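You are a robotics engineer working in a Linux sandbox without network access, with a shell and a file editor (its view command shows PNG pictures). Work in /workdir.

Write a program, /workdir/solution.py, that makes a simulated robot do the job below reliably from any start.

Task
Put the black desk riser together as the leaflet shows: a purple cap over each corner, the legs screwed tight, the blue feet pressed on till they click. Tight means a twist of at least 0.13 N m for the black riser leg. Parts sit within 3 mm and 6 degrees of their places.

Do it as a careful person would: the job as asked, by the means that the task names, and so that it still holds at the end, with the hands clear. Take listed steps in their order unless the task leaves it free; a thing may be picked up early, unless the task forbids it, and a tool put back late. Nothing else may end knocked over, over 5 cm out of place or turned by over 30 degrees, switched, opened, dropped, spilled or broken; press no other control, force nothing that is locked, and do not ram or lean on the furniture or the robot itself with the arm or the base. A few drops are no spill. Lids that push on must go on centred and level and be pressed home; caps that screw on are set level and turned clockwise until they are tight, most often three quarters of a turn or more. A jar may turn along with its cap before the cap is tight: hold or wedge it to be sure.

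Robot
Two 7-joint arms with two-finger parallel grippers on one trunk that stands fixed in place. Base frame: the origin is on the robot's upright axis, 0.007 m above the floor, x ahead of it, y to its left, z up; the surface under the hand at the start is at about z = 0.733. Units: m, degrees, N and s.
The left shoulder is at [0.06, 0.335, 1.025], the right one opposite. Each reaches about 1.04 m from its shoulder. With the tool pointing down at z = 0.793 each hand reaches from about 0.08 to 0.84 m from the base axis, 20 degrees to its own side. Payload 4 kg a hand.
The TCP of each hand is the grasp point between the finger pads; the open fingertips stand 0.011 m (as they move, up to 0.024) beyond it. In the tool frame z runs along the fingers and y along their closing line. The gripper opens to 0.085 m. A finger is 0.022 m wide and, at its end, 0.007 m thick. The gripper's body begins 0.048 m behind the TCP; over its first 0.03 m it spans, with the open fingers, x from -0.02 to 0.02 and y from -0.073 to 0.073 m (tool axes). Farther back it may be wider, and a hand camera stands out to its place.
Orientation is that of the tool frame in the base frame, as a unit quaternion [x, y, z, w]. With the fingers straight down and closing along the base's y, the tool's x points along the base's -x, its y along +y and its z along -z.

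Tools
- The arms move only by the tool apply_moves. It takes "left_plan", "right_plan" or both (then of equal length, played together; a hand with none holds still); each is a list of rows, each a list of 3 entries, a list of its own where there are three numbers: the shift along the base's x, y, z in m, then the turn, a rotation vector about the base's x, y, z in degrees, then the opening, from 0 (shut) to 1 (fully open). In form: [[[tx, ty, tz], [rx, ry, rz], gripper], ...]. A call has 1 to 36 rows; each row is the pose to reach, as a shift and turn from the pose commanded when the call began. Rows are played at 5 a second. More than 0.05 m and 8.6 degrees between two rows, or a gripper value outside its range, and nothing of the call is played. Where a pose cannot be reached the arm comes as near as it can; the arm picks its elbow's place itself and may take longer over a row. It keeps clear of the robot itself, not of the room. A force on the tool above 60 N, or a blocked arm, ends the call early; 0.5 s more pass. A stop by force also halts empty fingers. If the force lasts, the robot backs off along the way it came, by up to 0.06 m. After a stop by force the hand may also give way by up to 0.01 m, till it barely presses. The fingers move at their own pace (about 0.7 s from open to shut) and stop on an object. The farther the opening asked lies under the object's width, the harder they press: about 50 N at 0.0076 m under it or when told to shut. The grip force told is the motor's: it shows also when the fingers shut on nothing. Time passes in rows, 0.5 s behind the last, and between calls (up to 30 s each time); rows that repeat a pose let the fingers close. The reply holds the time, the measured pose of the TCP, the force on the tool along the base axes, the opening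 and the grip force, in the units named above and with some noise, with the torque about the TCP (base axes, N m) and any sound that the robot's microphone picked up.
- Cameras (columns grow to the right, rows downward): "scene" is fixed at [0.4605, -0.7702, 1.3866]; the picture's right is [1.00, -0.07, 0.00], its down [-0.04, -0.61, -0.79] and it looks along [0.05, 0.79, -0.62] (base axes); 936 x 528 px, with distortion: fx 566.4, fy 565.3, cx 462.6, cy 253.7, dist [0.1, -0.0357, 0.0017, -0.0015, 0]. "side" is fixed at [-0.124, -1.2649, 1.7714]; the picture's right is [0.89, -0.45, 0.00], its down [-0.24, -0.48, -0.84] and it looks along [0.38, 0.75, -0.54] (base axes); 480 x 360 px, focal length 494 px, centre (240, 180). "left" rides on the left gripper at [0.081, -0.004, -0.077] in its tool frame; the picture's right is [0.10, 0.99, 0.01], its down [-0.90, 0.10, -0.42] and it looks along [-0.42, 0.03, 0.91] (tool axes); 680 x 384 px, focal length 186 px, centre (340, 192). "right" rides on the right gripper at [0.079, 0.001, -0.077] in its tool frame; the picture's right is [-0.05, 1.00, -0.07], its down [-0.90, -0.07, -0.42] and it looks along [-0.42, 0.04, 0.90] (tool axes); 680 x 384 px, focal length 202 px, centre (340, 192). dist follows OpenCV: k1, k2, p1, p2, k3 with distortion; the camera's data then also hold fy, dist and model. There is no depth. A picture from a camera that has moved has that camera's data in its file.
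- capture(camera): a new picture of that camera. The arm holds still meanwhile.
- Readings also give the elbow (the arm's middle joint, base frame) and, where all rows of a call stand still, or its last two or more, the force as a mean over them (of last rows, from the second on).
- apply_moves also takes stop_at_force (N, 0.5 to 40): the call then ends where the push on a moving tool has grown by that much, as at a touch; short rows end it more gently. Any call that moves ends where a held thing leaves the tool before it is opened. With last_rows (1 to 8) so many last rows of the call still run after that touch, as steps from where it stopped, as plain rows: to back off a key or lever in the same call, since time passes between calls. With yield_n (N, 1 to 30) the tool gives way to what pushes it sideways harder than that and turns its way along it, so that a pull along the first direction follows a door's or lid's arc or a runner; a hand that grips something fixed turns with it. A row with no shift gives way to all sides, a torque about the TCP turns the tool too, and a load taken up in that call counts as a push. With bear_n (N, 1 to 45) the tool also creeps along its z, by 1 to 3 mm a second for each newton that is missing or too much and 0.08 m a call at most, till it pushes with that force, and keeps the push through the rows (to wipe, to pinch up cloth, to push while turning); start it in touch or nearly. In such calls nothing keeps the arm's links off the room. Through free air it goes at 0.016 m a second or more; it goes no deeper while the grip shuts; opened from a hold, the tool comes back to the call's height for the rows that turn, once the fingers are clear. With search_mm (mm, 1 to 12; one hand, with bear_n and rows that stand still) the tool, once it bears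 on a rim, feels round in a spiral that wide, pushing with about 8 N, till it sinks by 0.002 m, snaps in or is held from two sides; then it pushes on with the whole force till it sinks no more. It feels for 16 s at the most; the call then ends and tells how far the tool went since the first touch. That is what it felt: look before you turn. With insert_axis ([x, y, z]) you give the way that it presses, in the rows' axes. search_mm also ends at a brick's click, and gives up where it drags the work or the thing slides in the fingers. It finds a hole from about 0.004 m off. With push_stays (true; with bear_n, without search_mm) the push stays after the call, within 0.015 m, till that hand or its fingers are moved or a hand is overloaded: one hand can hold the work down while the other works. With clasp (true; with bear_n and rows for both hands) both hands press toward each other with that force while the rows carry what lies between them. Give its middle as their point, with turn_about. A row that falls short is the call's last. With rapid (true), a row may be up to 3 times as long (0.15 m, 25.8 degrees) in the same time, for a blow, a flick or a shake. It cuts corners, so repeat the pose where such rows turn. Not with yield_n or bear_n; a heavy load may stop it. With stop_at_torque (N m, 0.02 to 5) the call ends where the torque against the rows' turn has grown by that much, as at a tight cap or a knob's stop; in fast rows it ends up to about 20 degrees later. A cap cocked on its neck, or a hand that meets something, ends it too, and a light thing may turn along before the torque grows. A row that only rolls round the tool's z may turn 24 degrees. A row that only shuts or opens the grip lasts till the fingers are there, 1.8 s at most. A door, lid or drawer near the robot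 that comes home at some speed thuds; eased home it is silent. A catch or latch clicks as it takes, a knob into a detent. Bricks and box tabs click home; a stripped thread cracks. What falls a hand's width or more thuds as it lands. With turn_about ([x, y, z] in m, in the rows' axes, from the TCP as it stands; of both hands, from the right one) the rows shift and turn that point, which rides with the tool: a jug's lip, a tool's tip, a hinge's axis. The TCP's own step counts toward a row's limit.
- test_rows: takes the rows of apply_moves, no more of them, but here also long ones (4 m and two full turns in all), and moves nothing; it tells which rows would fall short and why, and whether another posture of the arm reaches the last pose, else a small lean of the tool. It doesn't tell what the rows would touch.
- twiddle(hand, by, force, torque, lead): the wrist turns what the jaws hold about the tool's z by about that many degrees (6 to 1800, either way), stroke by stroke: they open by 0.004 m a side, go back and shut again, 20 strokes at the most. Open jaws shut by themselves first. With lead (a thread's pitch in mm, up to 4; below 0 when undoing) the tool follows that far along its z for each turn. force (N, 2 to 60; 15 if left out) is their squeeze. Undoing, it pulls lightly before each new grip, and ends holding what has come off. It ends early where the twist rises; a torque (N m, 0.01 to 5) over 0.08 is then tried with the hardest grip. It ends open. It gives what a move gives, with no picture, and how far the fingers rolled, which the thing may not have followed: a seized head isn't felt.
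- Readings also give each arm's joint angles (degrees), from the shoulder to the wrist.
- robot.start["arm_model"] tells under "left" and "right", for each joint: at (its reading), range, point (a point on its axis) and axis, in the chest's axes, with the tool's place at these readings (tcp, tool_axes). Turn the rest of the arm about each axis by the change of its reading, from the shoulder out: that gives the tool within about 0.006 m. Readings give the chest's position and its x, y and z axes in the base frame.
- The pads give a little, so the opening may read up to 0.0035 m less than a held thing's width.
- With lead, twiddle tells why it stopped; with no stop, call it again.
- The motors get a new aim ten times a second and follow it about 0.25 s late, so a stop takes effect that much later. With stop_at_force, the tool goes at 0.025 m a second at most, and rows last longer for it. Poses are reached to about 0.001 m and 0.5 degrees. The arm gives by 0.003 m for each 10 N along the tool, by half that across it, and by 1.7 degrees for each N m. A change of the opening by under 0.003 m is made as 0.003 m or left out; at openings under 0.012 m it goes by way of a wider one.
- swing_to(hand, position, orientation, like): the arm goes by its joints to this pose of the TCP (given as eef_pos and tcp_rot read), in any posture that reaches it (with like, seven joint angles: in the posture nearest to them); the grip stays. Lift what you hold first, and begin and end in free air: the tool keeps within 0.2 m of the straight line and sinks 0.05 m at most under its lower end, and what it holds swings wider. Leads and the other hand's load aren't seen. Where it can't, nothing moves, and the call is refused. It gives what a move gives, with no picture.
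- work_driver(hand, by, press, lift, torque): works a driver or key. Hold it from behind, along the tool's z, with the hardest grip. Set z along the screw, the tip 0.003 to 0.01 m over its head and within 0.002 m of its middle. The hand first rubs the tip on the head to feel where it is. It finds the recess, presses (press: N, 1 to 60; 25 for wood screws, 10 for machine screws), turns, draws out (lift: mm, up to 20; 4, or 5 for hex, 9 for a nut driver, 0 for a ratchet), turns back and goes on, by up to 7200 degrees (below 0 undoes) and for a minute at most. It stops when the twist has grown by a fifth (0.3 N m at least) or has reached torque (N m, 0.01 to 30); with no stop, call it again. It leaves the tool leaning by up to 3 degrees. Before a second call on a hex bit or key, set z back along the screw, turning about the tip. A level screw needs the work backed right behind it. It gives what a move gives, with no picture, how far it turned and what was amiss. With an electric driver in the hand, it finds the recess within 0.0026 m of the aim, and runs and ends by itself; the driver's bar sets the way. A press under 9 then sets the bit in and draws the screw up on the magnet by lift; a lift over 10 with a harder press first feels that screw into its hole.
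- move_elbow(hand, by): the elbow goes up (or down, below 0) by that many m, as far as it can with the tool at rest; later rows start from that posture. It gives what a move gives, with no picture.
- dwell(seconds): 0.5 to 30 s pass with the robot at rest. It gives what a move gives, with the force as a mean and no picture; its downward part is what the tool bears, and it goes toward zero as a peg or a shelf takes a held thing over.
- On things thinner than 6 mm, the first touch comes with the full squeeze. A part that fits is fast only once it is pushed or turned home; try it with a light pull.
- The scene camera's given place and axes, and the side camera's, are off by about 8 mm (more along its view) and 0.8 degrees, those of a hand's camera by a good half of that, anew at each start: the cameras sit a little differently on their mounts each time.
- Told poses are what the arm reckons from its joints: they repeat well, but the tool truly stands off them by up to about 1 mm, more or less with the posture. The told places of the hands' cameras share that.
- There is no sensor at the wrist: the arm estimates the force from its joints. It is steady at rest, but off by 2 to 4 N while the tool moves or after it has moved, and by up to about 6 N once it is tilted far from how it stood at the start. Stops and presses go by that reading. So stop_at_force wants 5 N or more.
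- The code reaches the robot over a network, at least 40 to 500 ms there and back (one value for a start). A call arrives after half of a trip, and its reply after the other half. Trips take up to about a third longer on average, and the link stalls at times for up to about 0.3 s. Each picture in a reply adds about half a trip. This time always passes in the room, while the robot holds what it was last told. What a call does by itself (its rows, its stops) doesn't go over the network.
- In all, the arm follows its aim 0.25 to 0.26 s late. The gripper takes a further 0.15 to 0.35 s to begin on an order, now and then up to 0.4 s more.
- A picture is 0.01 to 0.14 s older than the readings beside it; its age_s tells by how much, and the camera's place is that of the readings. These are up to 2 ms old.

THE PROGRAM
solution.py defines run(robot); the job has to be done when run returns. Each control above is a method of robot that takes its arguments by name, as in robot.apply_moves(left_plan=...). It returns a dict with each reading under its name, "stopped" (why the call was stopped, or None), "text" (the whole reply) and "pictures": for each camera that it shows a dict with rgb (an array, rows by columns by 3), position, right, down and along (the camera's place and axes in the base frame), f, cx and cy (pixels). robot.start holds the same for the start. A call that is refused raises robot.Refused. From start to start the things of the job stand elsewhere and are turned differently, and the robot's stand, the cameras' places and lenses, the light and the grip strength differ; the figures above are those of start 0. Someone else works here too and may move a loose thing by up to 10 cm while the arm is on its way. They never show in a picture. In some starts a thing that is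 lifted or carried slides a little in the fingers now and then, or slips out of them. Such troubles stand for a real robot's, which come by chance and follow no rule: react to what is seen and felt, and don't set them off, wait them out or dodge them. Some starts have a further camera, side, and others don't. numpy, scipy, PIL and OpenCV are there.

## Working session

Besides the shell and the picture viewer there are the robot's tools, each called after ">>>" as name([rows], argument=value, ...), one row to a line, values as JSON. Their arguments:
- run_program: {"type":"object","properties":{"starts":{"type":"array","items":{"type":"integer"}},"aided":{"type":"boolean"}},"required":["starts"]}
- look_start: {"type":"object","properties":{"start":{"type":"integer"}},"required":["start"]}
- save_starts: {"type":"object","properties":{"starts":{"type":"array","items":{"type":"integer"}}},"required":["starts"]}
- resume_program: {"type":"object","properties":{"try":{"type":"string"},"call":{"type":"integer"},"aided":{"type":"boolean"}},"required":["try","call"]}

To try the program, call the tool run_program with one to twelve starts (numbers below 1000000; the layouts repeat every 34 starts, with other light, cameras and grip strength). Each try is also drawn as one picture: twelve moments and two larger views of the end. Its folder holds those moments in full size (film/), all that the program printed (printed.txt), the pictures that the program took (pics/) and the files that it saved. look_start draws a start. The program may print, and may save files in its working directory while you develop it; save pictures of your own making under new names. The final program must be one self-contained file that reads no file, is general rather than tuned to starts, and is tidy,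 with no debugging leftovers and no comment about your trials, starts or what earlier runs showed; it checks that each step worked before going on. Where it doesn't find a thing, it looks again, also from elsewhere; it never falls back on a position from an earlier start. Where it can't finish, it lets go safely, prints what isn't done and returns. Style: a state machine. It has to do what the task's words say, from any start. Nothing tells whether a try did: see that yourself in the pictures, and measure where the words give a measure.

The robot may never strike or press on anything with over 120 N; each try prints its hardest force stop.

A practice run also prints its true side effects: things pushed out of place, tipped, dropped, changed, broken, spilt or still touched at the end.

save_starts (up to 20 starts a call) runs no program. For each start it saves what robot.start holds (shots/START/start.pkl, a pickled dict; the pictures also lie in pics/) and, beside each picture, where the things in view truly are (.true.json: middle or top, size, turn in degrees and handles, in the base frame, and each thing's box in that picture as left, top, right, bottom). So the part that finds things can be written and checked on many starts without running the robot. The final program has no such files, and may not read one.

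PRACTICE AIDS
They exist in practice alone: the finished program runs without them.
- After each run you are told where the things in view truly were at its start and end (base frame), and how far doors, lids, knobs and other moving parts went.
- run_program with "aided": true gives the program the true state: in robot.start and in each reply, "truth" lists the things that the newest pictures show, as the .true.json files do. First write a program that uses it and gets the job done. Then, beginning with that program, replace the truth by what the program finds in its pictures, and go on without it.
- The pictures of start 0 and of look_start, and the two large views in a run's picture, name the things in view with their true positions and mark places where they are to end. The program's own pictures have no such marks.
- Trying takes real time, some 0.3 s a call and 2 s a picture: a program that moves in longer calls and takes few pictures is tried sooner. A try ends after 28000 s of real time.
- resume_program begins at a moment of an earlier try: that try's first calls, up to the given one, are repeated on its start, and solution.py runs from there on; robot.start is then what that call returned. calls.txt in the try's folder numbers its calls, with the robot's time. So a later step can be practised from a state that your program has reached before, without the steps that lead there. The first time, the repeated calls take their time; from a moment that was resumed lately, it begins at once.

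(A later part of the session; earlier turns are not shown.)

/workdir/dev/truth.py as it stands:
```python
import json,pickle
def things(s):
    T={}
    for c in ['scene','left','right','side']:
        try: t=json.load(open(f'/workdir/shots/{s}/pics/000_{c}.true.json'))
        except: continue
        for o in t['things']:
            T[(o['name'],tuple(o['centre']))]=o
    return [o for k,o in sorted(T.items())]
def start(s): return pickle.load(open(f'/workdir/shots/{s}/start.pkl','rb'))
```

```bash
cd /workdir && cat src/f_planner.py
```

```text
# ------------------------------------------------------------------------------------- planning

YAWS = np.arange(0, 360, 15)
PITCHES = np.arange(-130, 131, 10)
JAW_PLAY = 0.014
HOVER = {CAP: 0.035, LEG: 0.055, FOOT: 0.035}
MOST_ROLL = 0.27  # the sine of the closing line's greatest slope round a lying part
CLUTTER = 0.029  # the height of the boards with their pegs, which are not measured
RELAY_COST = 4.0


def hand_boxes(opening, closed):
    """Boxes (least and greatest corner, tool frame) round the hand as it shuts from an opening."""
    tip, inner, outer = fingertip(closed), closed / 2, opening / 2
    fingers = np.array([[(-0.011, inner, tip - 0.012), (0.011, outer + 0.0075, tip)],
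                        [(-0.011, inner, tip - 0.04), (0.011, outer + 0.016, tip - 0.012)]])
    body = [[(-0.02, -outer - 0.032, -0.05), (0.02, outer + 0.032, tip - 0.04)],
            [(-0.02, -0.07, -0.085), (0.02, 0.07, -0.048)],
            [(-0.055, -0.04, -0.125), (0.09, 0.04, -0.074)],
            [(0.04, -0.03, -0.125), (0.102, 0.03, -0.082)],
            [(-0.047, -0.047, -0.17), (0.075, 0.047, -0.125)],
            [(-0.048, -0.055, -0.36), (0.048, 0.055, -0.17)]]
    return np.vstack([fingers, np.sort(fingers * (1, -1, 1), axis=1), body])


def box_corners(boxes):
    return np.array([corner for box in boxes for corner in itertools.product(*box.T)])


def clearance(frames, boxes, points):
    """For each of a stack of frames, the least distance between its boxes and some points."""
    reach = norm(box_corners(boxes), axis=1).max() + 0.03
    low, high = frames[:, :3, 3].min(0) - reach, frames[:, :3, 3].max(0) + reach
    low[2] = carry(frames, box_corners(boxes))[..., 2].min() - 0.03
    local = np.float32(carry(inv(frames), points[np.all((points > low) & (points < high), 1)]))
    gaps = [norm(local - np.clip(local, *box), axis=2).min(1, initial=0.03)
            for box in np.float32(boxes)]
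    return np.min(gaps, axis=0)


@dataclass
class Plan:
    """How one arm takes a part to a corner, or to a resting place on the top."""
    cost: float
    arm: Arm
    pick: np.ndarray  # the tool's pose in the part's axes
    place: np.ndarray  # the part's pose at the end, in the top's axes
    corner: int | None


@dataclass
class Stroke:
    """How a hand turns a leg."""
    grasps: np.ndarray  # the tool's poses in the leg's axes, clockwise
    angles: np.ndarray  # how far each of them is from the last
    give: float  # how far the arm gives upward for each newton


class Planner:
    """Chooses hands, grasps and paths."""

    def __init__(self, world, arms):
        self.world, self.arms = world, arms
        places = np.vstack([world.obstacles()] + [arm.shoulder for arm in arms])
        self.known_area = Hull(places, places[:, :2])

    def width(self, kind):
        return 2 * RADIUS[kind] * self.world.size

    def grasp(self, kind, pitch, yaw, standing=True):
        """The tool's pose in a part's axes, pitched about the closing line.

        The fingers go as deep as the part's plate, or the ground that it lies on, lets them.
        """
        size = self.world.size
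        cos, sin = np.abs([np.cos(np.radians(pitch)), np.sin(np.radians(pitch))])
        if standing:
            depth = 0.014 if kind == LEG else 0.006
            lowest = {CAP: PLATE + 2, LEG: LEG_LENGTH - 31, FOOT: 12}[kind] * size
            height = lowest + depth * cos + 0.011 * sin
        else:
            dip = min(abs(np.sin(np.radians(yaw))), MOST_ROLL) * (RADIUS[kind] * size + JAW_PLAY)
            depth = min(0.008, (RADIUS[kind] * size - 0.002 - 0.011 * cos - dip) / max(sin, 0.6))
            height = {LEG: 90, FOOT: 15}[kind] * size
            height = height if abs(pitch) <= 90 else HEIGHT[kind] * size - height
        return tool_pose((0, 0, height), yaw, pitch) @ rise(depth - fingertip(self.width(kind)))

    def passes_other_hand(self, arm, tools):
        """Whether an arm keeps clear of the hand that waits at home."""
        other = self.arms[self.arms[0] is arm].home[:3, 3]
        wrist = arm.shoulder + arm.to_wrist(tools)
        points = np.linspace(wrist, tools[..., :3, 3], 4)
        return norm((points - other)[..., :2], axis=-1).min(0) > 0.19

    def costs(self, arm, kind, tools, usable=True, ignored=None):
        """The cost of having the hand round a part at each of an array of tool poses."""
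        lean = 180 - tilt(tools)
        cost = (lean / 35) ** 2 + (arm.strain(tools) + arm.strain(rise(HOVER[kind]) @ tools)) / 2
        usable = usable & np.isfinite(cost) & (lean < 62) & self.passes_other_hand(arm, tools)
        if usable.any():
            boxes = hand_boxes(self.width(kind) + JAW_PLAY, self.width(kind))
            body = carry(tools[usable], box_corners(boxes[5:]))
            gap = clearance(tools[usable], boxes, self.world.obstacles(ignored))
            gap = np.minimum(gap, body[..., 2].min(1) - self.world.table - 0.018)
            beyond = self.known_area.distance(body[..., :2]).max(1)
            cost[usable] += (np.where(gap < 0.0015, np.inf, np.maximum(2.5 - gap / 0.005, 0) ** 2)
                             + np.maximum((beyond - 0.07) / 0.025, 0) ** 2)
        return np.where(usable, cost, np.inf)

    def plan(self, part, corners, active):
        """The best next move for a part that is to end at one of some corners, or None."""
        kind, world = part.kind, self.world
        standing = kind == CAP or tilt(part.pose) < 45
        grasps = np.array([[self.grasp(kind, pitch, yaw, standing) for yaw in YAWS]
                           for pitch in PITCHES])

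        def options(frame):
            """Costs by arm, pitch and yaw of holding the part at a pose."""
            tools, usable, extra = frame @ grasps, True, 0
            if kind == CAP:
                usable, extra = np.abs(PITCHES)[:, None] <= 30, (PITCHES[:, None] / 30) ** 2
            elif lies(frame):
                roll = np.abs(tools[..., 2, 1])
                usable, extra = roll < (MOST_ROLL if frame is part.pose else 0.1), 8 * roll
            return np.array([self.costs(arm, kind, tools, usable, part.pose) + extra
                             for arm in self.arms])

        def link(start, end, any_spin):
            """The least cost from one pose to another, with its arm, pitch, yaw and end yaw."""
            total = start[..., :, None] + end[..., None, :]
            if not any_spin:
                total = total + np.where(np.eye(len(YAWS)), 0, np.inf)
            return total.min(), np.unravel_index(total.argmin(), total.shape)

        def plan_for(cost, choice, frame, corner):
            arm, pitch, yaw, end_yaw = choice
            place = inv(world.top) @ frame @ spin(YAWS[end_yaw] - YAWS[yaw])
            return Plan(cost, self.arms[arm], grasps[pitch, yaw], place, corner)

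        source = options(part.pose)
        source[int(self.arms[0] is active)] += 0.3
        for closing_line in part.blocked:
            source += 10 * ((part.pose @ grasps)[..., :3, 1] @ closing_line) ** 8
        seats = {corner: options(world.seat(corner, kind)) for corner in corners}
        for seat in seats.values():  # the awkward corners are served while there is a choice
            seat -= 1.2 * min(seat.min(), 5)
        plans = [plan_for(*link(source, seat, kind != CAP), world.seat(corner, kind), corner)
                 for corner, seat in seats.items()]
        if min(plan.cost for plan in plans) > source.min() + RELAY_COST - 1:
            for frame in self.resting_places(part):
                rest = options(frame)
                for turn in range(0, len(YAWS), 2) if kind == CAP else [0]:
                    turned = np.roll(rest, -turn, axis=2)
                    onward = min(link(turned, seat, kind != CAP)[0] for seat in seats.values())
                    cost, choice = link(source, turned, kind != CAP)
                    risk = RELAY_COST * (2 if kind == LEG or lies(frame) else 1)
                    plans.append(plan_for(cost + onward + risk, choice,
                                          frame @ spin(YAWS[turn]), None))
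        best = min(plans, key=lambda plan: plan.cost)
        return best if np.isfinite(best.cost) else None

    def resting_places(self, part):
        """Free poses on the top where a part can be put down to be gripped anew."""
        world, kind = self.world, part.kind
        others = [other.pose for other in world.loose if other is not part]
        spots = [world.top @ pose(np.array([x, y, 0]) * world.size)
                 for x, y in [(0, -50), (-45, -45), (45, -45), (0, 10)]]
        spots = [spot for spot in spots if all(apart(spot, other) > 0.08 for other in others)]
        places = [spot @ rise(SKIRT * world.size * (kind == CAP)) for spot in spots]
        if kind != CAP and tilt(part.pose) > 45:
            on_side = (pose((0, 0, RADIUS[kind] * world.size), (0, -90, 0))
                       @ rise(-HEIGHT[kind] / 2 * world.size))
            places += [spot @ spin(yaw) @ on_side for spot in spots[-1:] for yaw in YAWS[::2]]
        return places

    def rest(self, part, arm, held):
        """The plan that stands a part which is already in the hand on the top."""
        frames = np.array([frame @ spin(yaw) for frame in self.resting_places(part)
                           for yaw in YAWS if tilt(frame) < 45])
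        costs = self.costs(arm, part.kind, frames @ inv(held))
        if np.isinf(costs.min(initial=np.inf)):
            return Plan(0, arm, inv(held), inv(self.world.top) @ part.pose, None)
        return Plan(0, arm, inv(held), inv(self.world.top) @ frames[costs.argmin()], None)

    def stroke(self, corner):
        """The plan and the stroke that turn a corner's leg fastest."""
        leg, place = self.world.seat(corner, LEG), self.world.seat(corner, LEG, pose())
        yaws, options = np.arange(112, -113, -8), []
        for arm, pitch in itertools.product(self.arms, range(0, 60, 10)):
            outward = leg[:2, 3] - arm.shoulder[:2]
            grasps = np.array([rise(0.004) @ self.grasp(LEG, pitch, yaw)
                               for yaw in yaws + heading(outward) - heading(leg[:3, 0])])
            good = ((self.costs(arm, LEG, leg @ grasps, ignored=leg) < 8)
                    & (arm.posture(leg @ grasps)[0] < 0.712))
            for usable, run in itertools.groupby(range(len(yaws)), key=lambda index: good[index]):
                run = list(run)
                if usable and len(run) > 3:
                    cost = pitch / 3 + arm.strain(leg @ grasps[run[0]]) - len(run)
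                    run = run if pitch else run[::2]
                    options.append((
                        Plan(cost, arm, grasps[run[len(run) // 2]], place, corner),
                        Stroke(grasps[run], yaws[run] - yaws[run[-1]], ARM_GIVE * norm(outward))))
        if not options:
            raise Trouble("no hand can turn the leg")
        return min(options, key=lambda option: option[0].cost)

    def room(self, arm, tools, load):
        """The least room that the hand and its load (kind, pose in the tool frame) have."""
        tools, points = np.array(tools), self.world.obstacles()
        width = float(arm.read("width"))
        bodies = [(tools, hand_boxes(max(width, arm.opening), min(width, 0.04)))]
        if load:
            corners = self.world.part_points(load[0])
            bodies.append((tools @ load[1], np.array([[corners.min(0), corners.max(0)]])))
        return min(min(clearance(frames, boxes, points).min(),
                       carry(frames, box_corners(boxes))[..., 2].min() - self.world.table - CLUTTER)
                   for frames, boxes in bodies)

    def crossing(self, arm, start, goal, load=None):
        """The lowest level route from over one pose to over another that is clear."""
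        options = []
        for height in max(start[2, 3], goal[2, 3]) + np.arange(0, 0.36, 0.02):
            route = arm.route(*(rise(height - end[2, 3]) @ end for end in (start, goal)))
            options.append((self.room(arm, route, load), route))
            if options[-1][0] > 0.016:
                break
        room, route = max(options, key=lambda option: option[0])
        if room < 0.002:
            raise Trouble("there is no clear way for the hand")
        return route
```

```bash
cd /workdir && cat src/g_job.py
```

```text
# -------------------------------------------------------------------------------------- the job

ORDER = (CAP, LEG, FOOT)
RECOGNISED = 0.5  # the least quality of a fit that counts as having seen the thing
MOST_GAP = {CAP: 0.0045, LEG: 0.006, FOOT: 0.008}  # over the seat, for a part that has gone on
CLOSE_LOOK = {CAP: 0.088, LEG: 0.135, FOOT: 0.088}
PROBES = MM * np.array([(0, 0), (0, 0), (3, 0), (-3, 0), (0, 2), (0, -2)])
TIGHT = 0.13
TORQUE_DOUBT = 0.35  # by so much the arm's own estimate of a twist may be off
STROKE_PUSH, STROKE_SLOPE, TRIAL_STROKE = 27, 0.38, 80
HARDEST_SQUEEZE = 0.0085
FEWEST_TURNS, MOST_TURNS = 2, 9
MOST_TROUBLES, MOST_SEARCHES = 25, 5


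class Job:
    """The state machine: each state is a method that returns the next state."""

    def __init__(self, robot):
        self.robot = robot
        self.arms = [Arm(robot, name) for name in ("left", "right")]
        self.world = self.planner = None
        self.part = self.plan = None
        self.views = []
        self.held = None  # the part's pose in the tool frame while it is gripped
        self.stroke, self.drag, self.turns = None, 0.0, 0.0
        self.placed = self.fastened = False
        self.troubles = self.searches = self.attempts = 0

    def run(self):
        state = self.find_top
        while state:
            try:
                state = state()
            except (Trouble, self.robot.Refused) as trouble:
                print(f"{state.__name__}: {trouble}")
                self.troubles += 1
                if state == self.finish:
                    state = self.report
                elif state == self.give_up:
                    state = self.finish
                else:
                    state = self.recover if self.troubles < MOST_TROUBLES else self.give_up

    # ---- moving and looking

    def use(self, arm):
        """Makes an arm the working one; the other waits at home."""
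        if arm is not self.arm:
            self.travel(self.arm.home)
            self.arm = arm

    def travel(self, goal, above=False):
        """Goes up, across and down to a pose, or stays above it where that is not clear."""
        arm = self.arm
        arm.aim = arm.pose
        if self.planner is None:
            return arm.follow(arm.route(arm.aim, goal))
        load = None if self.held is None else (self.part.kind, self.held)
        if above:
            goal = self.planner.crossing(arm, goal, goal, load)[0]
        across = self.planner.crossing(arm, arm.aim, goal, load)
        arm.follow(arm.route(arm.aim, across[0]), across, arm.route(across[-1], goal))

    def look_from(self, place, yaw=0, lean=20):
        """A picture with the TCP at or over a place; yaw counts from the line to the shoulder."""
        self.travel(tool_pose(place, heading(place - self.arm.shoulder) + yaw, lean), above=True)
        return self.arm.look()

    def look_at(self, place, distance, aside=0.0):
        """A picture with the fingers pointing beside a place, leaning as suits the arm."""
        if self.held is None:
            self.arm.opening = 0.07
        leans = np.arange(-40, 56, 5)
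        tools = np.array([tool_pose(place, heading(place - self.arm.shoulder), lean)
                          @ pose((0, aside, -distance)) for lean in leans])
        costs = np.minimum(self.arm.strain(tools), 9) + ((leans - 15) / 30) ** 2
        self.travel(tools[costs.argmin()], above=True)
        return self.arm.look()

    def overview(self, top, variant=0):
        """Pictures of the working arm's half of the table; each variant looks from elsewhere."""
        outward, back = -self.arm.side * top[:3, 0], top[:3, 1]
        shift = 0.05 * circle(1, 5)[2 * variant % 5] * (variant > 0)
        self.arm.opening = FULL_OPENING
        return [self.look_from(top[:3, 3] + (out + shift[0]) * outward + (depth + shift[1]) * back
                               + (0.28 - 0.05 * (variant % 2)) * UP, 0, lean)
                for out, depth, lean in [(0.3, -0.15, 22), (0.28, 0.05, 28), (0.08, 0.02, 35),
                                         (0.05, -0.17, 15)]]

    def calibration_views(self, top):
        """Pictures of the top with the working hand turned and leaning in many ways."""
        toward = unit((self.arm.shoulder - top[:3, 3]) * (1, 1, 0))
        return [self.look_from(top[:3, 3] + back * toward + height * UP, yaw, lean)
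                for back, height, yaw, lean in [(0.06, 0.2, -100, 0), (0.06, 0.19, -65, 25),
                                                (0.03, 0.16, 0, 25), (0.06, 0.19, 65, 25),
                                                (0.06, 0.2, 100, 0)]]

    def track_top(self, view):
        cover = []
        if self.held is not None:
            cover = placed(self.world.shapes[self.part.kind], view.tool @ self.held)
        self.world.track_top(view, cover)

    def take_stock(self, views):
        """Lists the loose parts that the pictures show."""
        world = self.world
        world.loose = []
        for kind in (LEG, CAP, FOOT):
            if self.open_corners(kind):
                found = world.find_parts(views, kind)[:len(self.open_corners(kind))]
                world.loose += [part for part in found if part.quality > RECOGNISED - 0.1]

    def open_corners(self, kind):
        return [corner for corner, kinds in enumerate(self.world.mounted) if kind not in kinds]

    def grips_part(self):
        return (abs(self.arm.read("width") - self.planner.width(self.part.kind)) < 0.0045
                and self.arm.read("grip_force") > 5)

    def check_grip(self):
        if not self.grips_part():
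            raise Trouble(f"the {self.part.kind} is not between the fingers")

    def gap(self):
        """How high the held part is over the place where it is to end."""
        return (self.arm.pose @ self.held)[2, 3] - (self.world.top @ self.plan.place)[2, 3]

    def hover(self):
        """Brings the open hand over the part at its corner."""
        self.use(self.plan.arm)
        self.arm.opening = self.planner.width(self.part.kind) + JAW_PLAY
        over = rise(HOVER[self.part.kind]) @ self.world.top @ self.plan.place @ self.plan.pick
        self.travel(over)
        self.arm.settle(over)

    def let_go(self):
        """Takes the load off the hand, opens it a little and lifts it off the part."""
        arm, kind = self.arm, self.part.kind
        arm.relax()
        arm.grip(self.planner.width(kind) + JAW_PLAY)
        self.held = None
        arm.shift(HOVER[kind] * UP)

    def push_until_click(self):
        """Pushes down ever harder until there is a click, the fingers slide or it is too hard."""
        arm = self.arm
        height = arm.pose[2, 3]
        for _ in range(10):
            if arm.clicked or arm.read("ft_force")[2] > 42 or arm.pose[2, 3] < height - 0.009:
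                break
            arm.shift(-0.004 * UP, step=0.003, rest=1)
        self.fastened = arm.clicked

    def grip_leg(self, angle):
        """Grips the leg at most an angle before the stroke's end; returns the poses from there."""
        arm, stroke = self.arm, self.stroke
        tools = self.world.top @ self.plan.place @ stroke.grasps
        here = np.argmin([norm(turn_between(arm.aim, tool)) for tool in tools])
        first = np.argmax(stroke.angles <= angle)
        arm.play(tools[np.linspace(here, first, abs(here - first) + 1, dtype=int)])
        arm.grip(self.planner.width(LEG) - arm.squeeze)
        self.check_grip()
        self.turns += stroke.angles[first] / 360
        return tools[first:]

    def drive_leg(self, path):
        """Aims the hand that grips the leg along a path; returns its downward push at the end."""
        arm = self.arm
        if arm.play([*steps_between(arm.aim, path[0], 0.012), *path]):
            raise Trouble("the leg or the top gave way")
        self.check_grip()
        return (arm.pose[2, 3] - arm.aim[2, 3]) / self.stroke.give

    def free_leg(self):
        self.arm.relax()
        self.arm.grip(self.planner.width(LEG) + 0.009)

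    # ---- states: finding things

    def find_top(self):
        """Brings the arms home, finds the top and tunes both cameras on it."""
        views = [arm.look() for arm in self.arms]
        for arm in self.arms:
            arm.swing_home()
        lookouts = list(itertools.product([0.42, 0.54], self.arms))
        while True:
            fits = [fit_top([view], spot_top(view), MM, [10, 8, 5, 3, 2, 2]) for view in views[-2:]]
            top, size, _, share = max(fits, key=lambda fit: fit[3])
            if share > 0.65:
                break
            if not lookouts:
                print("The riser's top is nowhere to be seen.")
                return self.finish
            ahead, arm = lookouts.pop(0)
            self.use(arm)
            views.append(self.look_from(np.array([ahead, 0.13 * arm.side, 1.08]), 0, 30))
        for arm in self.arms[::-1]:
            self.use(arm)
            views += self.overview(top) + self.calibration_views(top)
        for reaches in ([12, 10, 8, 5], FINE):
            top, size, errors, share = fit_top(views, top, size, reaches)
            for mount, error in errors:
                mount.error = error
        if share < 0.6:
            raise Trouble("the pictures of the top do not agree")
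        self.world = World(top, size)
        self.world.find_leaflet(views)
        self.take_stock(views)
        self.planner = Planner(self.world, self.arms)
        return self.choose if len(self.world.loose) == len(ORDER) * len(STUDS) else self.search

    def search(self):
        """Looks over the whole table again."""
        self.searches += 1
        views = []
        for arm in sorted(self.arms, key=lambda arm: arm is not self.arm):
            self.use(arm)
            views += self.overview(self.world.top, self.searches)
        self.take_stock(views)
        return self.choose

    def choose(self):
        """Picks the next part: all caps come before the legs, and all legs before the feet."""
        kind = next((kind for kind in ORDER if self.open_corners(kind)), None)
        if kind is None:
            return self.finish
        parts = [part for part in self.world.loose if part.kind == kind]
        if not parts:
            return self.search if self.searches < MOST_SEARCHES else self.finish
        self.part = min(parts, key=lambda part: part.failures
                        + norm(part.pose[:3, 3] - self.arm.shoulder))
        return self.inspect

    def inspect(self):
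        """Measures the part from close by and plans its move."""
        part, world = self.part, self.world
        middle = world.middle(part.kind, part.pose)
        self.use(min(self.arms, key=lambda arm: norm(middle - arm.shoulder)
                     - 0.15 * (arm is self.arm)))
        distance = CLOSE_LOOK[part.kind]
        self.views = [self.look_at(middle, distance, aside) for aside in (-0.06, 0.06)]
        seen = world.recognise(self.views, part.kind, middle)
        if seen.quality < RECOGNISED:
            return self.lose_part
        if part.kind != CAP and lies(seen.pose):
            self.views += [self.look_at(middle + end * seen.pose[:3, 2], distance)
                           for end in (-0.1, 0.1)]
            seen = world.refine(self.views, part.kind, seen.pose)
        unmoved = norm(world.middle(part.kind, seen.pose) - middle) < 0.003
        part.sightings = part.sightings * unmoved + 1
        part.pose = world.right_way_round(self.views, seen)
        if part.kind != CAP and lies(part.pose):
            part.pose = part.pose @ spin(heading(part.pose[2, :2]))
        self.plan = self.planner.plan(part, self.open_corners(part.kind), self.arm)
        if self.plan is None:
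            raise Trouble(f"no hand can take the {part.kind}")
        return self.approach

    def lose_part(self):
        print(f"A {self.part.kind} is not where it was.")
        self.world.loose.remove(self.part)
        return self.search if self.searches < MOST_SEARCHES else self.choose

    # ---- states: moving a part

    def approach(self):
        """Hovers over the part, makes sure that it is still there and lowers the open hand."""
        part, plan, world = self.part, self.plan, self.world
        self.use(plan.arm)
        arm = self.arm
        arm.opening = self.planner.width(part.kind) + JAW_PLAY
        closing_line = (part.pose @ plan.pick)[:3, 1]
        away = HOVER[part.kind] * unit(UP - closing_line * closing_line[2])
        self.travel(pose(away) @ part.pose @ plan.pick)
        view = arm.look()
        now = world.refine([view], part.kind, part.pose, rough=False)
        if now.quality > RECOGNISED and apart(now.pose, part.pose) < 0.005:
            part.pose = world.refine(self.views + [view], part.kind, part.pose, rough=False).pose
        elif part.sightings < 2:
            return self.inspect
        arm.settle(pose(away) @ part.pose @ plan.pick)
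        arm.shift(-away, step=0.005, stop_at_force=7)
        if apart(arm.pose, part.pose @ plan.pick) > 0.003:
            part.blocked.append(closing_line)
            raise Trouble(f"something is in the way beside the {part.kind}")
        return self.pick_up

    def pick_up(self):
        arm, part = self.arm, self.part
        arm.grip(0)
        self.check_grip()
        self.held = inv(arm.pose) @ part.pose
        self.world.loose.remove(part)
        arm.shift(HOVER[part.kind] * UP, step=0.012)
        self.check_grip()
        self.attempts = 0
        return self.carry

    def carry(self):
        self.travel(rise(HOVER[CAP]) @ self.world.top @ self.plan.place @ inv(self.held))
        self.check_grip()
        return self.align

    def align(self):
        """Measures the held part and the top in one picture and brings the two in line."""
        arm, kind, world = self.arm, self.part.kind, self.world
        view = arm.look()
        self.held, share = world.fit_held(view, kind, self.held)
        self.track_top(view)
        probe = arm.pose[:2, :2] @ PROBES[self.attempts]
        arm.settle(pose((*probe, 0.026 if kind == FOOT else 0.02)) @ world.top @ self.plan.place
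                   @ inv(self.held))
        return self.set_down if self.plan.corner is None else self.insert

    def set_down(self):
        """Rests the part on the top, to be gripped anew."""
        self.arm.shift(-(self.gap() + 0.003) * UP, step=0.003, stop_at_force=5)
        self.part.pose = self.arm.pose @ self.held
        self.part.blocked = []
        self.world.loose.append(self.part)
        self.let_go()
        return self.inspect

    def insert(self):
        """Lowers the part onto its stud or leg and feels whether it went all the way."""
        arm, kind = self.arm, self.part.kind
        arm.clicked = False
        arm.shift(-(self.gap() + 0.008) * UP, step=0.003, stop_at_force=6)
        if self.gap() > MOST_GAP[kind]:
            arm.feel_round()
        if -0.006 < self.gap() < MOST_GAP[kind]:
            return self.release
        arm.shift((HOVER[CAP] - self.gap()) * UP)
        self.check_grip()
        self.attempts += 1
        if self.attempts == len(PROBES):
            self.plan = self.planner.rest(self.part, arm, self.held)
            raise Trouble(f"the {kind} does not go on")
        return self.align

    def release(self):
        """Leaves the part at its corner; a foot is first pushed home in the grip."""
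        kind, corner = self.part.kind, self.plan.corner
        self.fastened, self.turns = kind == CAP, 0.0
        if kind == FOOT:
            self.push_until_click()
        self.world.mounted[corner].append(kind)
        self.placed = True
        self.let_go()
        return self.verify

    # ---- states: making a part fast

    def verify(self):
        """Looks whether the part sits in its place."""
        world, kind, corner = self.world, self.part.kind, self.plan.corner
        for aside in (0.04, -0.06):
            view = self.look_at(world.middle(kind, world.seat(corner, kind)), CLOSE_LOOK[kind],
                                aside)
            self.track_top(view)
            seat = world.seat(corner, kind)
            seen = world.refine([view], kind, seat, rough=False)
            if seen.quality > RECOGNISED and apart(seen.pose, seat) < MOST_GAP[kind]:
                break
        else:
            world.mounted[corner].remove(kind)
            self.placed = False
            raise Trouble(f"the {kind} does not sit at its corner")
        if not self.fastened:
            return self.reach_leg if kind == LEG else self.press
        self.placed = False
        self.searches = 0
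        return self.choose

    def reach_leg(self):
        """Lowers the open fingers round the leg."""
        self.plan, self.stroke = self.planner.stroke(self.plan.corner)
        self.hover()
        if self.arm.shift(-HOVER[LEG] * UP, step=0.005, stop_at_force=8):
            raise Trouble("the fingers do not get round the leg")
        return self.try_leg

    def try_leg(self):
        """Measures the twist that the leg bears, with a push and then a short, level stroke.

        The push shows how much the fingers can drag. While the leg follows them, all that drag
        keeps pointing down. Once it is seated they slip round it and sink, and the part of the
        drag that no longer points down is the twist.
        """
        arm, stroke = self.arm, self.stroke
        tools = rise(-STROKE_PUSH * stroke.give) @ self.grip_leg(TRIAL_STROKE)
        self.drag = self.drive_leg(tools[:1])
        idle = arm.read("torque")[2]
        push = min(self.drive_leg(tools), self.drag)
        twist = arm.read("torque")[2] - idle - TORQUE_DOUBT
        if (self.drag - push) * stroke.give > 0.0045:
            twist = self.planner.width(LEG) / 2 * np.sqrt(self.drag ** 2 - push ** 2)
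        self.free_leg()
        if twist > TIGHT and self.turns > FEWEST_TURNS:
            self.fastened = True
            self.let_go()
            return self.verify
        if self.turns > MOST_TURNS:
            self.turns = FEWEST_TURNS
            raise Trouble("the leg does not get tight")
        if self.drag < STROKE_PUSH - 4 and arm.squeeze < HARDEST_SQUEEZE:
            arm.squeeze += 0.0013 if self.drag > 0.6 * STROKE_PUSH else 0.0026
            return self.try_leg
        return self.screw

    def screw(self):
        """Turns the leg clockwise by one stroke, pushing down so that the top stays put."""
        arm, stroke, tools = self.arm, self.stroke, self.grip_leg(360)
        ramp = STROKE_SLOPE * self.planner.width(LEG) / 2 * np.radians(stroke.angles)
        depth = max(STROKE_PUSH * stroke.give, STROKE_PUSH / 2 * stroke.give + ramp[0])
        push = self.drive_leg([rise(height - depth) @ tool for height, tool in zip(ramp, tools)])
        resisted = (self.drag - push) * stroke.give > 0.003 or arm.read("torque")[2] > 0.7
        drifted = norm((arm.pose - arm.aim)[:2, 3]) > 0.003
        self.free_leg()
        if drifted:
            self.track_top(arm.look())
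        return self.try_leg if resisted or self.turns > MOST_TURNS else self.screw

    def press(self):
        """Presses the foot home with the tips of the shut fingers."""
        self.hover()
        arm, foot = self.arm, self.world.top @ self.plan.place
        arm.grip(0)
        edge = 0.011 * np.clip(-10 * arm.pose[2, 0], -1, 1)
        tip = (arm.pose @ pose((edge, 0, fingertip(0))))[:3, 3]
        sole = (foot @ rise(FOOT_HEIGHT * self.world.size))[:3, 3]
        arm.settle(pose(sole + 0.012 * UP - tip) @ arm.pose)
        arm.shift(-0.018 * UP, step=0.003, stop_at_force=6)
        self.push_until_click()
        arm.slide(rise(HOVER[FOOT]) @ foot @ self.plan.pick)
        if not self.fastened:
            raise Trouble("the foot does not click")
        return self.verify

    # ---- states: trouble and the end

    def recover(self):
        """Frees the hand, finds the top again and goes on with what is left."""
        arm, world = self.arm, self.world
        arm.aim = arm.pose
        if self.held is not None and not self.grips_part():
            print(f"The {self.part.kind} slipped out of the fingers.")
            self.held = None
        if self.held is None and arm.opening < arm.read("width"):
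            arm.grip(arm.read("width") + JAW_PLAY)
        arm.shift(HOVER[LEG] * UP)
        arm.right_elbow()
        if self.planner is None:
            return self.find_top
        self.track_top(self.look_at(world.top[:3, 3], 0.26, 0.1 * (-1) ** self.troubles))
        self.attempts = 0
        if self.placed:
            return self.verify
        if self.held is not None:
            return self.carry
        if self.part in world.loose:
            self.part.failures += 1
            return self.choose
        return self.search

    def give_up(self):
        """Puts down what the hand holds."""
        self.arm.aim = self.arm.pose
        if self.held is not None and self.grips_part():
            self.plan = self.planner.rest(self.part, self.arm, self.held)
            self.carry()
            self.set_down()
        return self.finish

    def finish(self):
        """Takes the hand well clear of the work."""
        arm = self.arm
        arm.aim, self.held = arm.pose, None
        arm.grip(arm.read("width") + JAW_PLAY)
        arm.shift(HOVER[LEG] * UP)
        self.travel(arm.home)
        return self.report

    def report(self):
        undone = [f"{len(self.open_corners(kind))} corner(s) without a {kind}"
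                  for kind in ORDER if self.open_corners(kind)] if self.world else ["everything"]
        if self.placed:
            undone.append(f"a {self.part.kind} that is not known to be fast")
        print("Not done: " + "; ".join(undone) if undone else "The riser is assembled.")


def run(robot):
    Job(robot).run()
```

```bash
cd /workdir && cat dev/hooks.py dev/extra.py dev/build.sh dev/show.sh; cat dev/lib.py
```

```text
# ======================= development hooks (not part of the final program)
import pickle, time, traceback
_LOG = open('dev.txt', 'w'); _TR = []; _EV = []; _S = dict(truth=None, n=0, job=None, state='', calls=0)
_NAME = {CAP: 'purple corner cap', LEG: 'black riser leg', FOOT: 'blue foot'}
np.set_printoptions(precision=1, suppress=True, linewidth=200)
def L(*a): print(*a, file=_LOG, flush=True)
class _Robot:
    def __init__(s, r): s._r = r; s.start = r.start; s.Refused = r.Refused
    def __getattr__(s, n):
        f = getattr(s._r, n)
        def g(**k):
            r = f(**k); _S['calls'] += 1
            if r.get('truth'): _S['truth'] = r['truth']
            if 't' in r: _S['t'] = r['t']
            if 'left_elbow' in r: _TR.append(dict(call=_S['calls'], name=n, state=_S['state'], args=k, **{a: b for a, b in r.items() if a not in ('pictures', 'truth', 'text')}))
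            x = [l[:330] for l in r['text'].split('\n') if l and not l.startswith(('t:', 'left_', 'right_', 'chest', 'left joints allow', 'right joints allow', 'stops so far')) and 'changed by as much' not in l]
            if n == 'move_elbow': L('      elbow')
            elif x and n != 'capture': L('      !', n, x)
            return r
        return g
def _err(W, kind, frame):
    if not _S['truth']: return ''
    c = (frame @ pose(np.array((4.8, 4.8, 3) if kind == CAP else (0, 0, HEIGHT[kind] / 2)) * W.size))[:3, 3]
    O = [o for o in _S['truth'] if o['name'] == _NAME[kind]]
    if not O: return 'no truth'
    o = min(O, key=lambda o: norm(c - o['centre']))
    return 'err %s tilt %.0f/%s' % ((c - o['centre']) * 1000, tilt(frame), o.get('tilt')) + (' yaw %.0f' % wrap(heading(frame[:3, 0]) - o['yaw']) if kind == CAP else '')
def _wrap(cls, name, after):
    f = getattr(cls, name)
    def g(self, *a, **k):
        r = f(self, *a, **k); after(self, r, *a, **k); return r
    g.__name__ = name; setattr(cls, name, g)
def _look(a, v):
    v.call = _S['calls']; j = _S['job']; W = j.world
    _EV.append(dict(call=v.call, hand=a.name, width=float(v.width), told=a.mount.told, error=a.mount.error, state=_S['state'], held=j.held,
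                    part=j.part and (j.part.kind, j.part.pose), truth=_S['truth'],
                    world=W and dict(top=W.top, size=W.size, table=W.table, leaflet=W.leaflet, mounted=[list(m) for m in W.mounted], loose=[(p.kind, p.pose) for p in W.loose])))
_wrap(Arm, 'look', _look)
_wrap(Job, 'take_stock', lambda j, r, v: [L('    stock', p.kind, p.pose[:3, 3] * 1000, 'q%.2f tilt %.0f' % (p.quality, tilt(p.pose))) for p in j.world.loose])
_wrap(World, 'recognise', lambda W, p, *a, **k: _S['state'] not in ('find_top', 'search') and L('    recognise q%.2f' % p.quality, p.pose[:3, 3] * 1000, 'tilt %.0f' % tilt(p.pose), _err(W, p.kind, p.pose)))
_wrap(World, 'refine', lambda W, p, v, kind, g, rough=True: rough or L('    refine', len(v), 'q%.2f' % p.quality, (p.pose - g)[:3, 3] * 1000, _err(W, p.kind, p.pose)))
_wrap(World, 'hollowness', lambda W, r, *a: r is not None and L('    hollow %.2f' % r))
_wrap(World, 'fit_held', lambda W, r, v, kind, e: L('    held q%.2f' % r[1], (r[0] - e)[:3, 3] * 1000, turn_between(e, r[0]), _err(W, kind, v.tool @ r[0])))
def _plan(P, p, part, *a):
    if p: L('    plan %.1f' % p.cost, p.arm.name, 'corner', p.corner, 'pitch %.0f' % (180 - tilt(p.pick)), 'pick', np.array(p.arm.posture(part.pose @ p.pick)) * [1000, 1, 1, 1], 'place', np.array(p.arm.posture(P.world.top @ p.place @ p.pick)) * [1000, 1, 1, 1])
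_wrap(Planner, 'plan', _plan)
_tt = Job.track_top
def _track(j, *a, **k):
    old = j.world.top; r = _tt(j, *a, **k); new = j.world.top
    L('    top moved', (new - old)[:3, 3] * 1000, '%.1f' % turn_between(old, new)[2]); return r
Job.track_top = _track
def _state(name):
    f = getattr(Job, name)
    def g(j):
        _S['state'] = name; t = time.process_time()
        name == 'screw' or L('%s %s call %d t %.0f real %.0f' % (name, j.part.kind if j.part else '', _S['calls'], _S.get('t', 0), time.time() - _S['t0']))
        try: r = f(j)
        except Exception as e:
            L('   TROUBLE', repr(e)); raise
        if name in ('insert', 'set_down') and j.held is not None: L('    gap %.1f' % (j.gap() * 1000), 'off', ((j.arm.pose @ j.held) - j.world.top @ j.plan.place)[:2, 3] * 1000, 'F', j.arm.read('ft_force'))
        if name == 'pick_up': L('    width %.1f of %.1f' % (j.arm.read('width') * 1000, j.planner.width(j.part.kind) * 1000), j.arm.read('grip_force'), j.arm.read('joint angles'))
        if name == 'verify': L('    seat', _err(j.world, j.part.kind, j.world.seat(j.plan.corner, j.part.kind)))
        return r
    g.__name__ = name; setattr(Job, name, g)
_wrap(Job, 'push_until_click', lambda j, r: L('    pushed', j.arm.clicked, 'F', j.arm.read('ft_force'), 'lag %.1f' % ((j.arm.pose - j.arm.aim)[2, 3] * 1000), j.held is not None and 'gap %.1f' % (j.gap() * 1000)))
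MOST_TROUBLES = 8
_names = [n for n, f in vars(Job).items() if callable(f)]
for _n in _names[_names.index('find_top'):]: _state(_n)
def run(robot):
    _S['t0'] = time.time(); j = _S['job'] = Job(_Robot(robot))
    try: j.run()
    except Exception: L(traceback.format_exc()); print(traceback.format_exc()[-600:])
    finally: pickle.dump(_EV, open('ev.pkl', 'wb')); pickle.dump(_TR, open('trace.pkl', 'wb'))

def _drive(j, r, path):
    a = j.arm; L('    stroke %s lean %.0f n %d sq %.1f grip %.0f push %.1f Fz %.1f lag %.1f off %s T %.2f turns %.1f' % (a.name, 180 - tilt(a.pose), len(path), a.squeeze * 1000, a.read('grip_force'), r, a.read('ft_force')[2], (a.pose[2, 3] - a.aim[2, 3]) * 1000, (a.pose - a.aim)[:2, 3] * 1000, a.read('torque')[2], j.turns))
_wrap(Job, 'drive_leg', _drive)
def _free(j, r):
    if _S['truth'] and _S['state'] == 'try_leg':
        j.arm.look(); T = _S['truth']; leg = j.world.top @ j.plan.place
        L('      true', [(o['foot_top_z'][0], o['yaw'], o['tilt']) for o in T if o['name'] == _NAME[LEG] and norm(np.array(o['centre'][:2]) - leg[:2, 3]) < .03], 'seat %.4f' % leg[2, 3], [(o['centre'][:2], o['yaw']) for o in T if 'top' in o['name']])
_wrap(Job, 'free_leg', _free)
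_fr = Arm.feel_round
def feel_round(a):
    j = _S['job']; t = _S['t']; g = j.gap() * 1000; _fr(a)
    L('    felt gap %.1f -> %.1f' % (g, j.gap() * 1000), 'off', ((j.arm.pose @ j.held) - j.world.top @ j.plan.place)[:2, 3] * 1000, 'dt %.0f' % (_S['t'] - t))
Arm.feel_round = feel_round
#!/bin/bash
cd /workdir; cat src/*.py > solution.py
if [ "$1" != final ]; then cat dev/hooks.py >> solution.py; [ -f dev/extra.py ] && cat dev/extra.py >> solution.py; fi
python3 -c "import ast;ast.parse(open('/workdir/solution.py').read())"; wc -l solution.py
#!/bin/bash
# show.sh run start [from] : filtered log
grep -v -E "^      ! apply_moves \[\"(left|right) joints allow[^\"]*\"(\]|, \"stopped in row [0-9]+ \((left|right) hand\): the force)" /workdir/runs/$(printf %03d $1)_start$2/dev.txt | cut -c1-${W:-190}
import glob,sys,pickle,time,os
sys.path.insert(0,'/workdir/dev')
from truth import things,start
_src=''.join(open(f).read() for f in sorted(glob.glob('/workdir/src/*.py')))
open('/tmp/_sol.py','w').write(_src)
exec(compile(_src,'/tmp/_sol.py','exec'))
np.set_printoptions(precision=4,suppress=True,linewidth=200)
def tile(ims,n):
    ims=list(ims)
    while len(ims)%n: ims.append(np.zeros_like(ims[0]))
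    return np.vstack([np.hstack(ims[i:i+n]) for i in range(0,len(ims),n)])
def bgr(v,g=.7): return np.ascontiguousarray((255*(v.rgb[...,::-1]/255)**g).astype(np.uint8))
def load(run,s):
    L=pickle.load(open(f'/workdir/runs/{run:03d}_start{s}/log.pkl','rb')); M={}; V=[]
    for e in L:
        m=M.setdefault(e['hand'],Mount(e['told'])); v=View(e['picture'],m,e['width']); v.tag=e['tag']; v.hand=e['hand']; V.append(v)
    return V,M
def calib(V):
    top,size,_,sh=max((fit_top([v],spot_top(v),MM,[10,8,5,3,2,2]) for v in V[:2]),key=lambda r:r[3])
    for reaches in([12,10,8,5],[3,2,1.5,1.5]):
        top,size,errs,sh=fit_top(V,top,size,reaches)
        for m,e in errs: m.error=e
    return top,size,sh
S12=[3,5,9,12,16,19,26,27,28,29,31,32]
def survey12(s):
    V,M=load(12,s); top,size,err=pickle.load(open('/workdir/dev/calib12.pkl','rb'))[s]
    for h in M: M[h].error=err[h]
    return [v for v in V if v.tag!='home'],top,size
NAME={CAP:'purple corner cap',LEG:'black riser leg',FOOT:'blue foot'}
def cmp(W,p,TH):
    c=(p.pose@pose(np.array((4.8,4.8,3) if p.kind==CAP else (0,0,HEIGHT[p.kind]/2))*W.size))[:3,3]
    o=min((o for o in TH if o['name']==NAME[p.kind]),key=lambda o:norm(c-o['centre'])); e=(c-o['centre'])*1000
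    if norm(e)>20: return 'X q%.2f'%p.quality
    return 'q%.2f e%.1f t%d/%s'%(p.quality,norm(e),round(tilt(p.pose)),o.get('tilt'))+(' y%d'%round(wrap(heading(p.pose[:3,0])-o['yaw'])) if p.kind==CAP else '')
def overlay(v,shape,frame,box=240,z=None,covers=None):
    pts,n=v.outline(shape,frame,v.camera,v.blind if covers is None else v.blind|v.paint(covers,2)); al=v.project(carry(frame,np.vstack(list(itertools.chain(*shape)))))
    al=np.clip(al,0,[680,384]); c=(al.min(0)+al.max(0))/2; z=z or box/(1.5*max((al.max(0)-al.min(0)).max(),8))
    A=np.array([[z,0,box/2-z*c[0]],[0,z,box/2-z*c[1]]]); im=cv2.warpAffine(bgr(v),A,(box,box),flags=cv2.INTER_CUBIC)
    if len(pts):
        for a in v.project(carry(frame,pts))*z+A[:,2]: cv2.circle(im,tuple(a.round().astype(int).tolist()),1 if z>2 else 0,(0,255,0),-1)
    return im
import json
def events(run,s):
    d=f'/workdir/runs/{run:03d}_start{s}'; E=pickle.load(open(d+'/ev.pkl','rb'))
    files=sorted(f for f in glob.glob(d+'/pics/*.png') if not os.path.basename(f).startswith('000') and ('left' in f or 'right' in f))
    files.sort(key=lambda f:int(os.path.basename(f).split('_')[0]))
    for e,f in zip(E,files): e['file']=f
    return E
def evview(e):
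    p=json.load(open(e['file'][:-4]+'.json')); p['rgb']=cv2.imread(e['file'])[...,::-1]
    return View(p,Mount(e['told'],e['error']),e['width'])
def evworld(e):
    w=e['world']; W=World(w['top'],w['size']); W.table=w['table']; W.leaflet=w['leaflet']; W.mounted=w['mounted']; W.loose=[Part(k,p) for k,p in w['loose']]; return W
class FakeRobot:
    def __init__(s,n): s.start=start(n)
def arms_for(n): r=FakeRobot(n%34); return [Arm(r,h) for h in('left','right')]
```

View /workdir/start0/pics/000_scene.png

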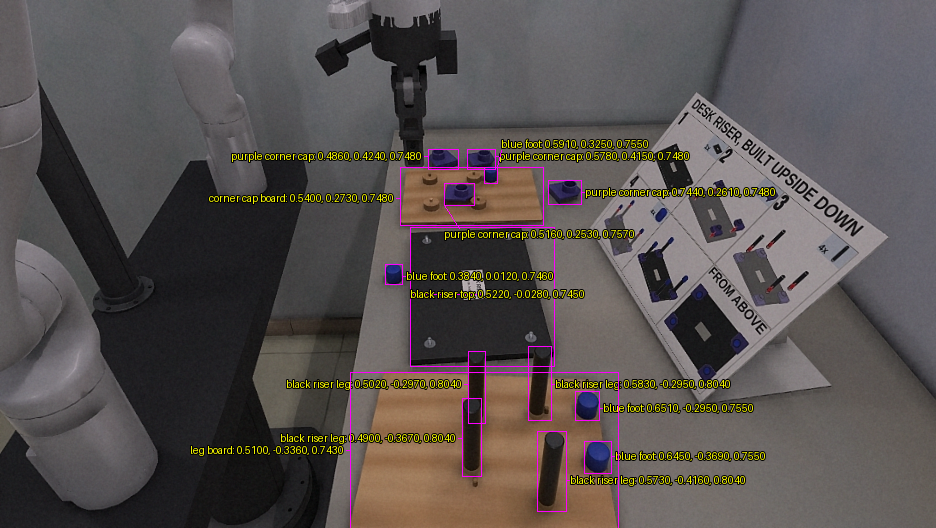

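```bash
cd /workdir && ls runs/018_start31 runs/018_start31/film; ls runs | tail -30; W=150 dev/show.sh 18 31 | grep -n -E "TROUBLE|thud|left the tool" | head
```

```text
runs/018_start31:
calls.txt
dev.txt
ev.pkl
film
film.png
pics
printed.txt
solution.py
trace.pkl

runs/018_start31/film:
00_0s.png
01_41s.png
02_66s.png
03_113s.png
04_159s.png
05_225s.png
06_283s.png
07_396s.png
08_494s.png
09_680s.png
10_802s.png
11_895s.png
012_start31
012_start32
012_start5
012_start9
013_start0
013_start12
013_start16
013_start3
014_start0
015_start12
016_start0
016_start12
016_start16
016_start3
017_start1
017_start12
017_start28
017_start32
018_start13
018_start19
018_start2
018_start23
018_start24
018_start26
018_start29
018_start31
018_start4
018_start6
018_start7
018_start9
235:      ! apply_moves ['heard: thud', 'stopped in row 10 (right hand): the held thing left the tool; the commanded pose is now the measured one']
236:   TROUBLE Trouble('the right arm was stopped in row 10 (right hand): the held thing left the tool; the commanded pose is now the measured one')
```

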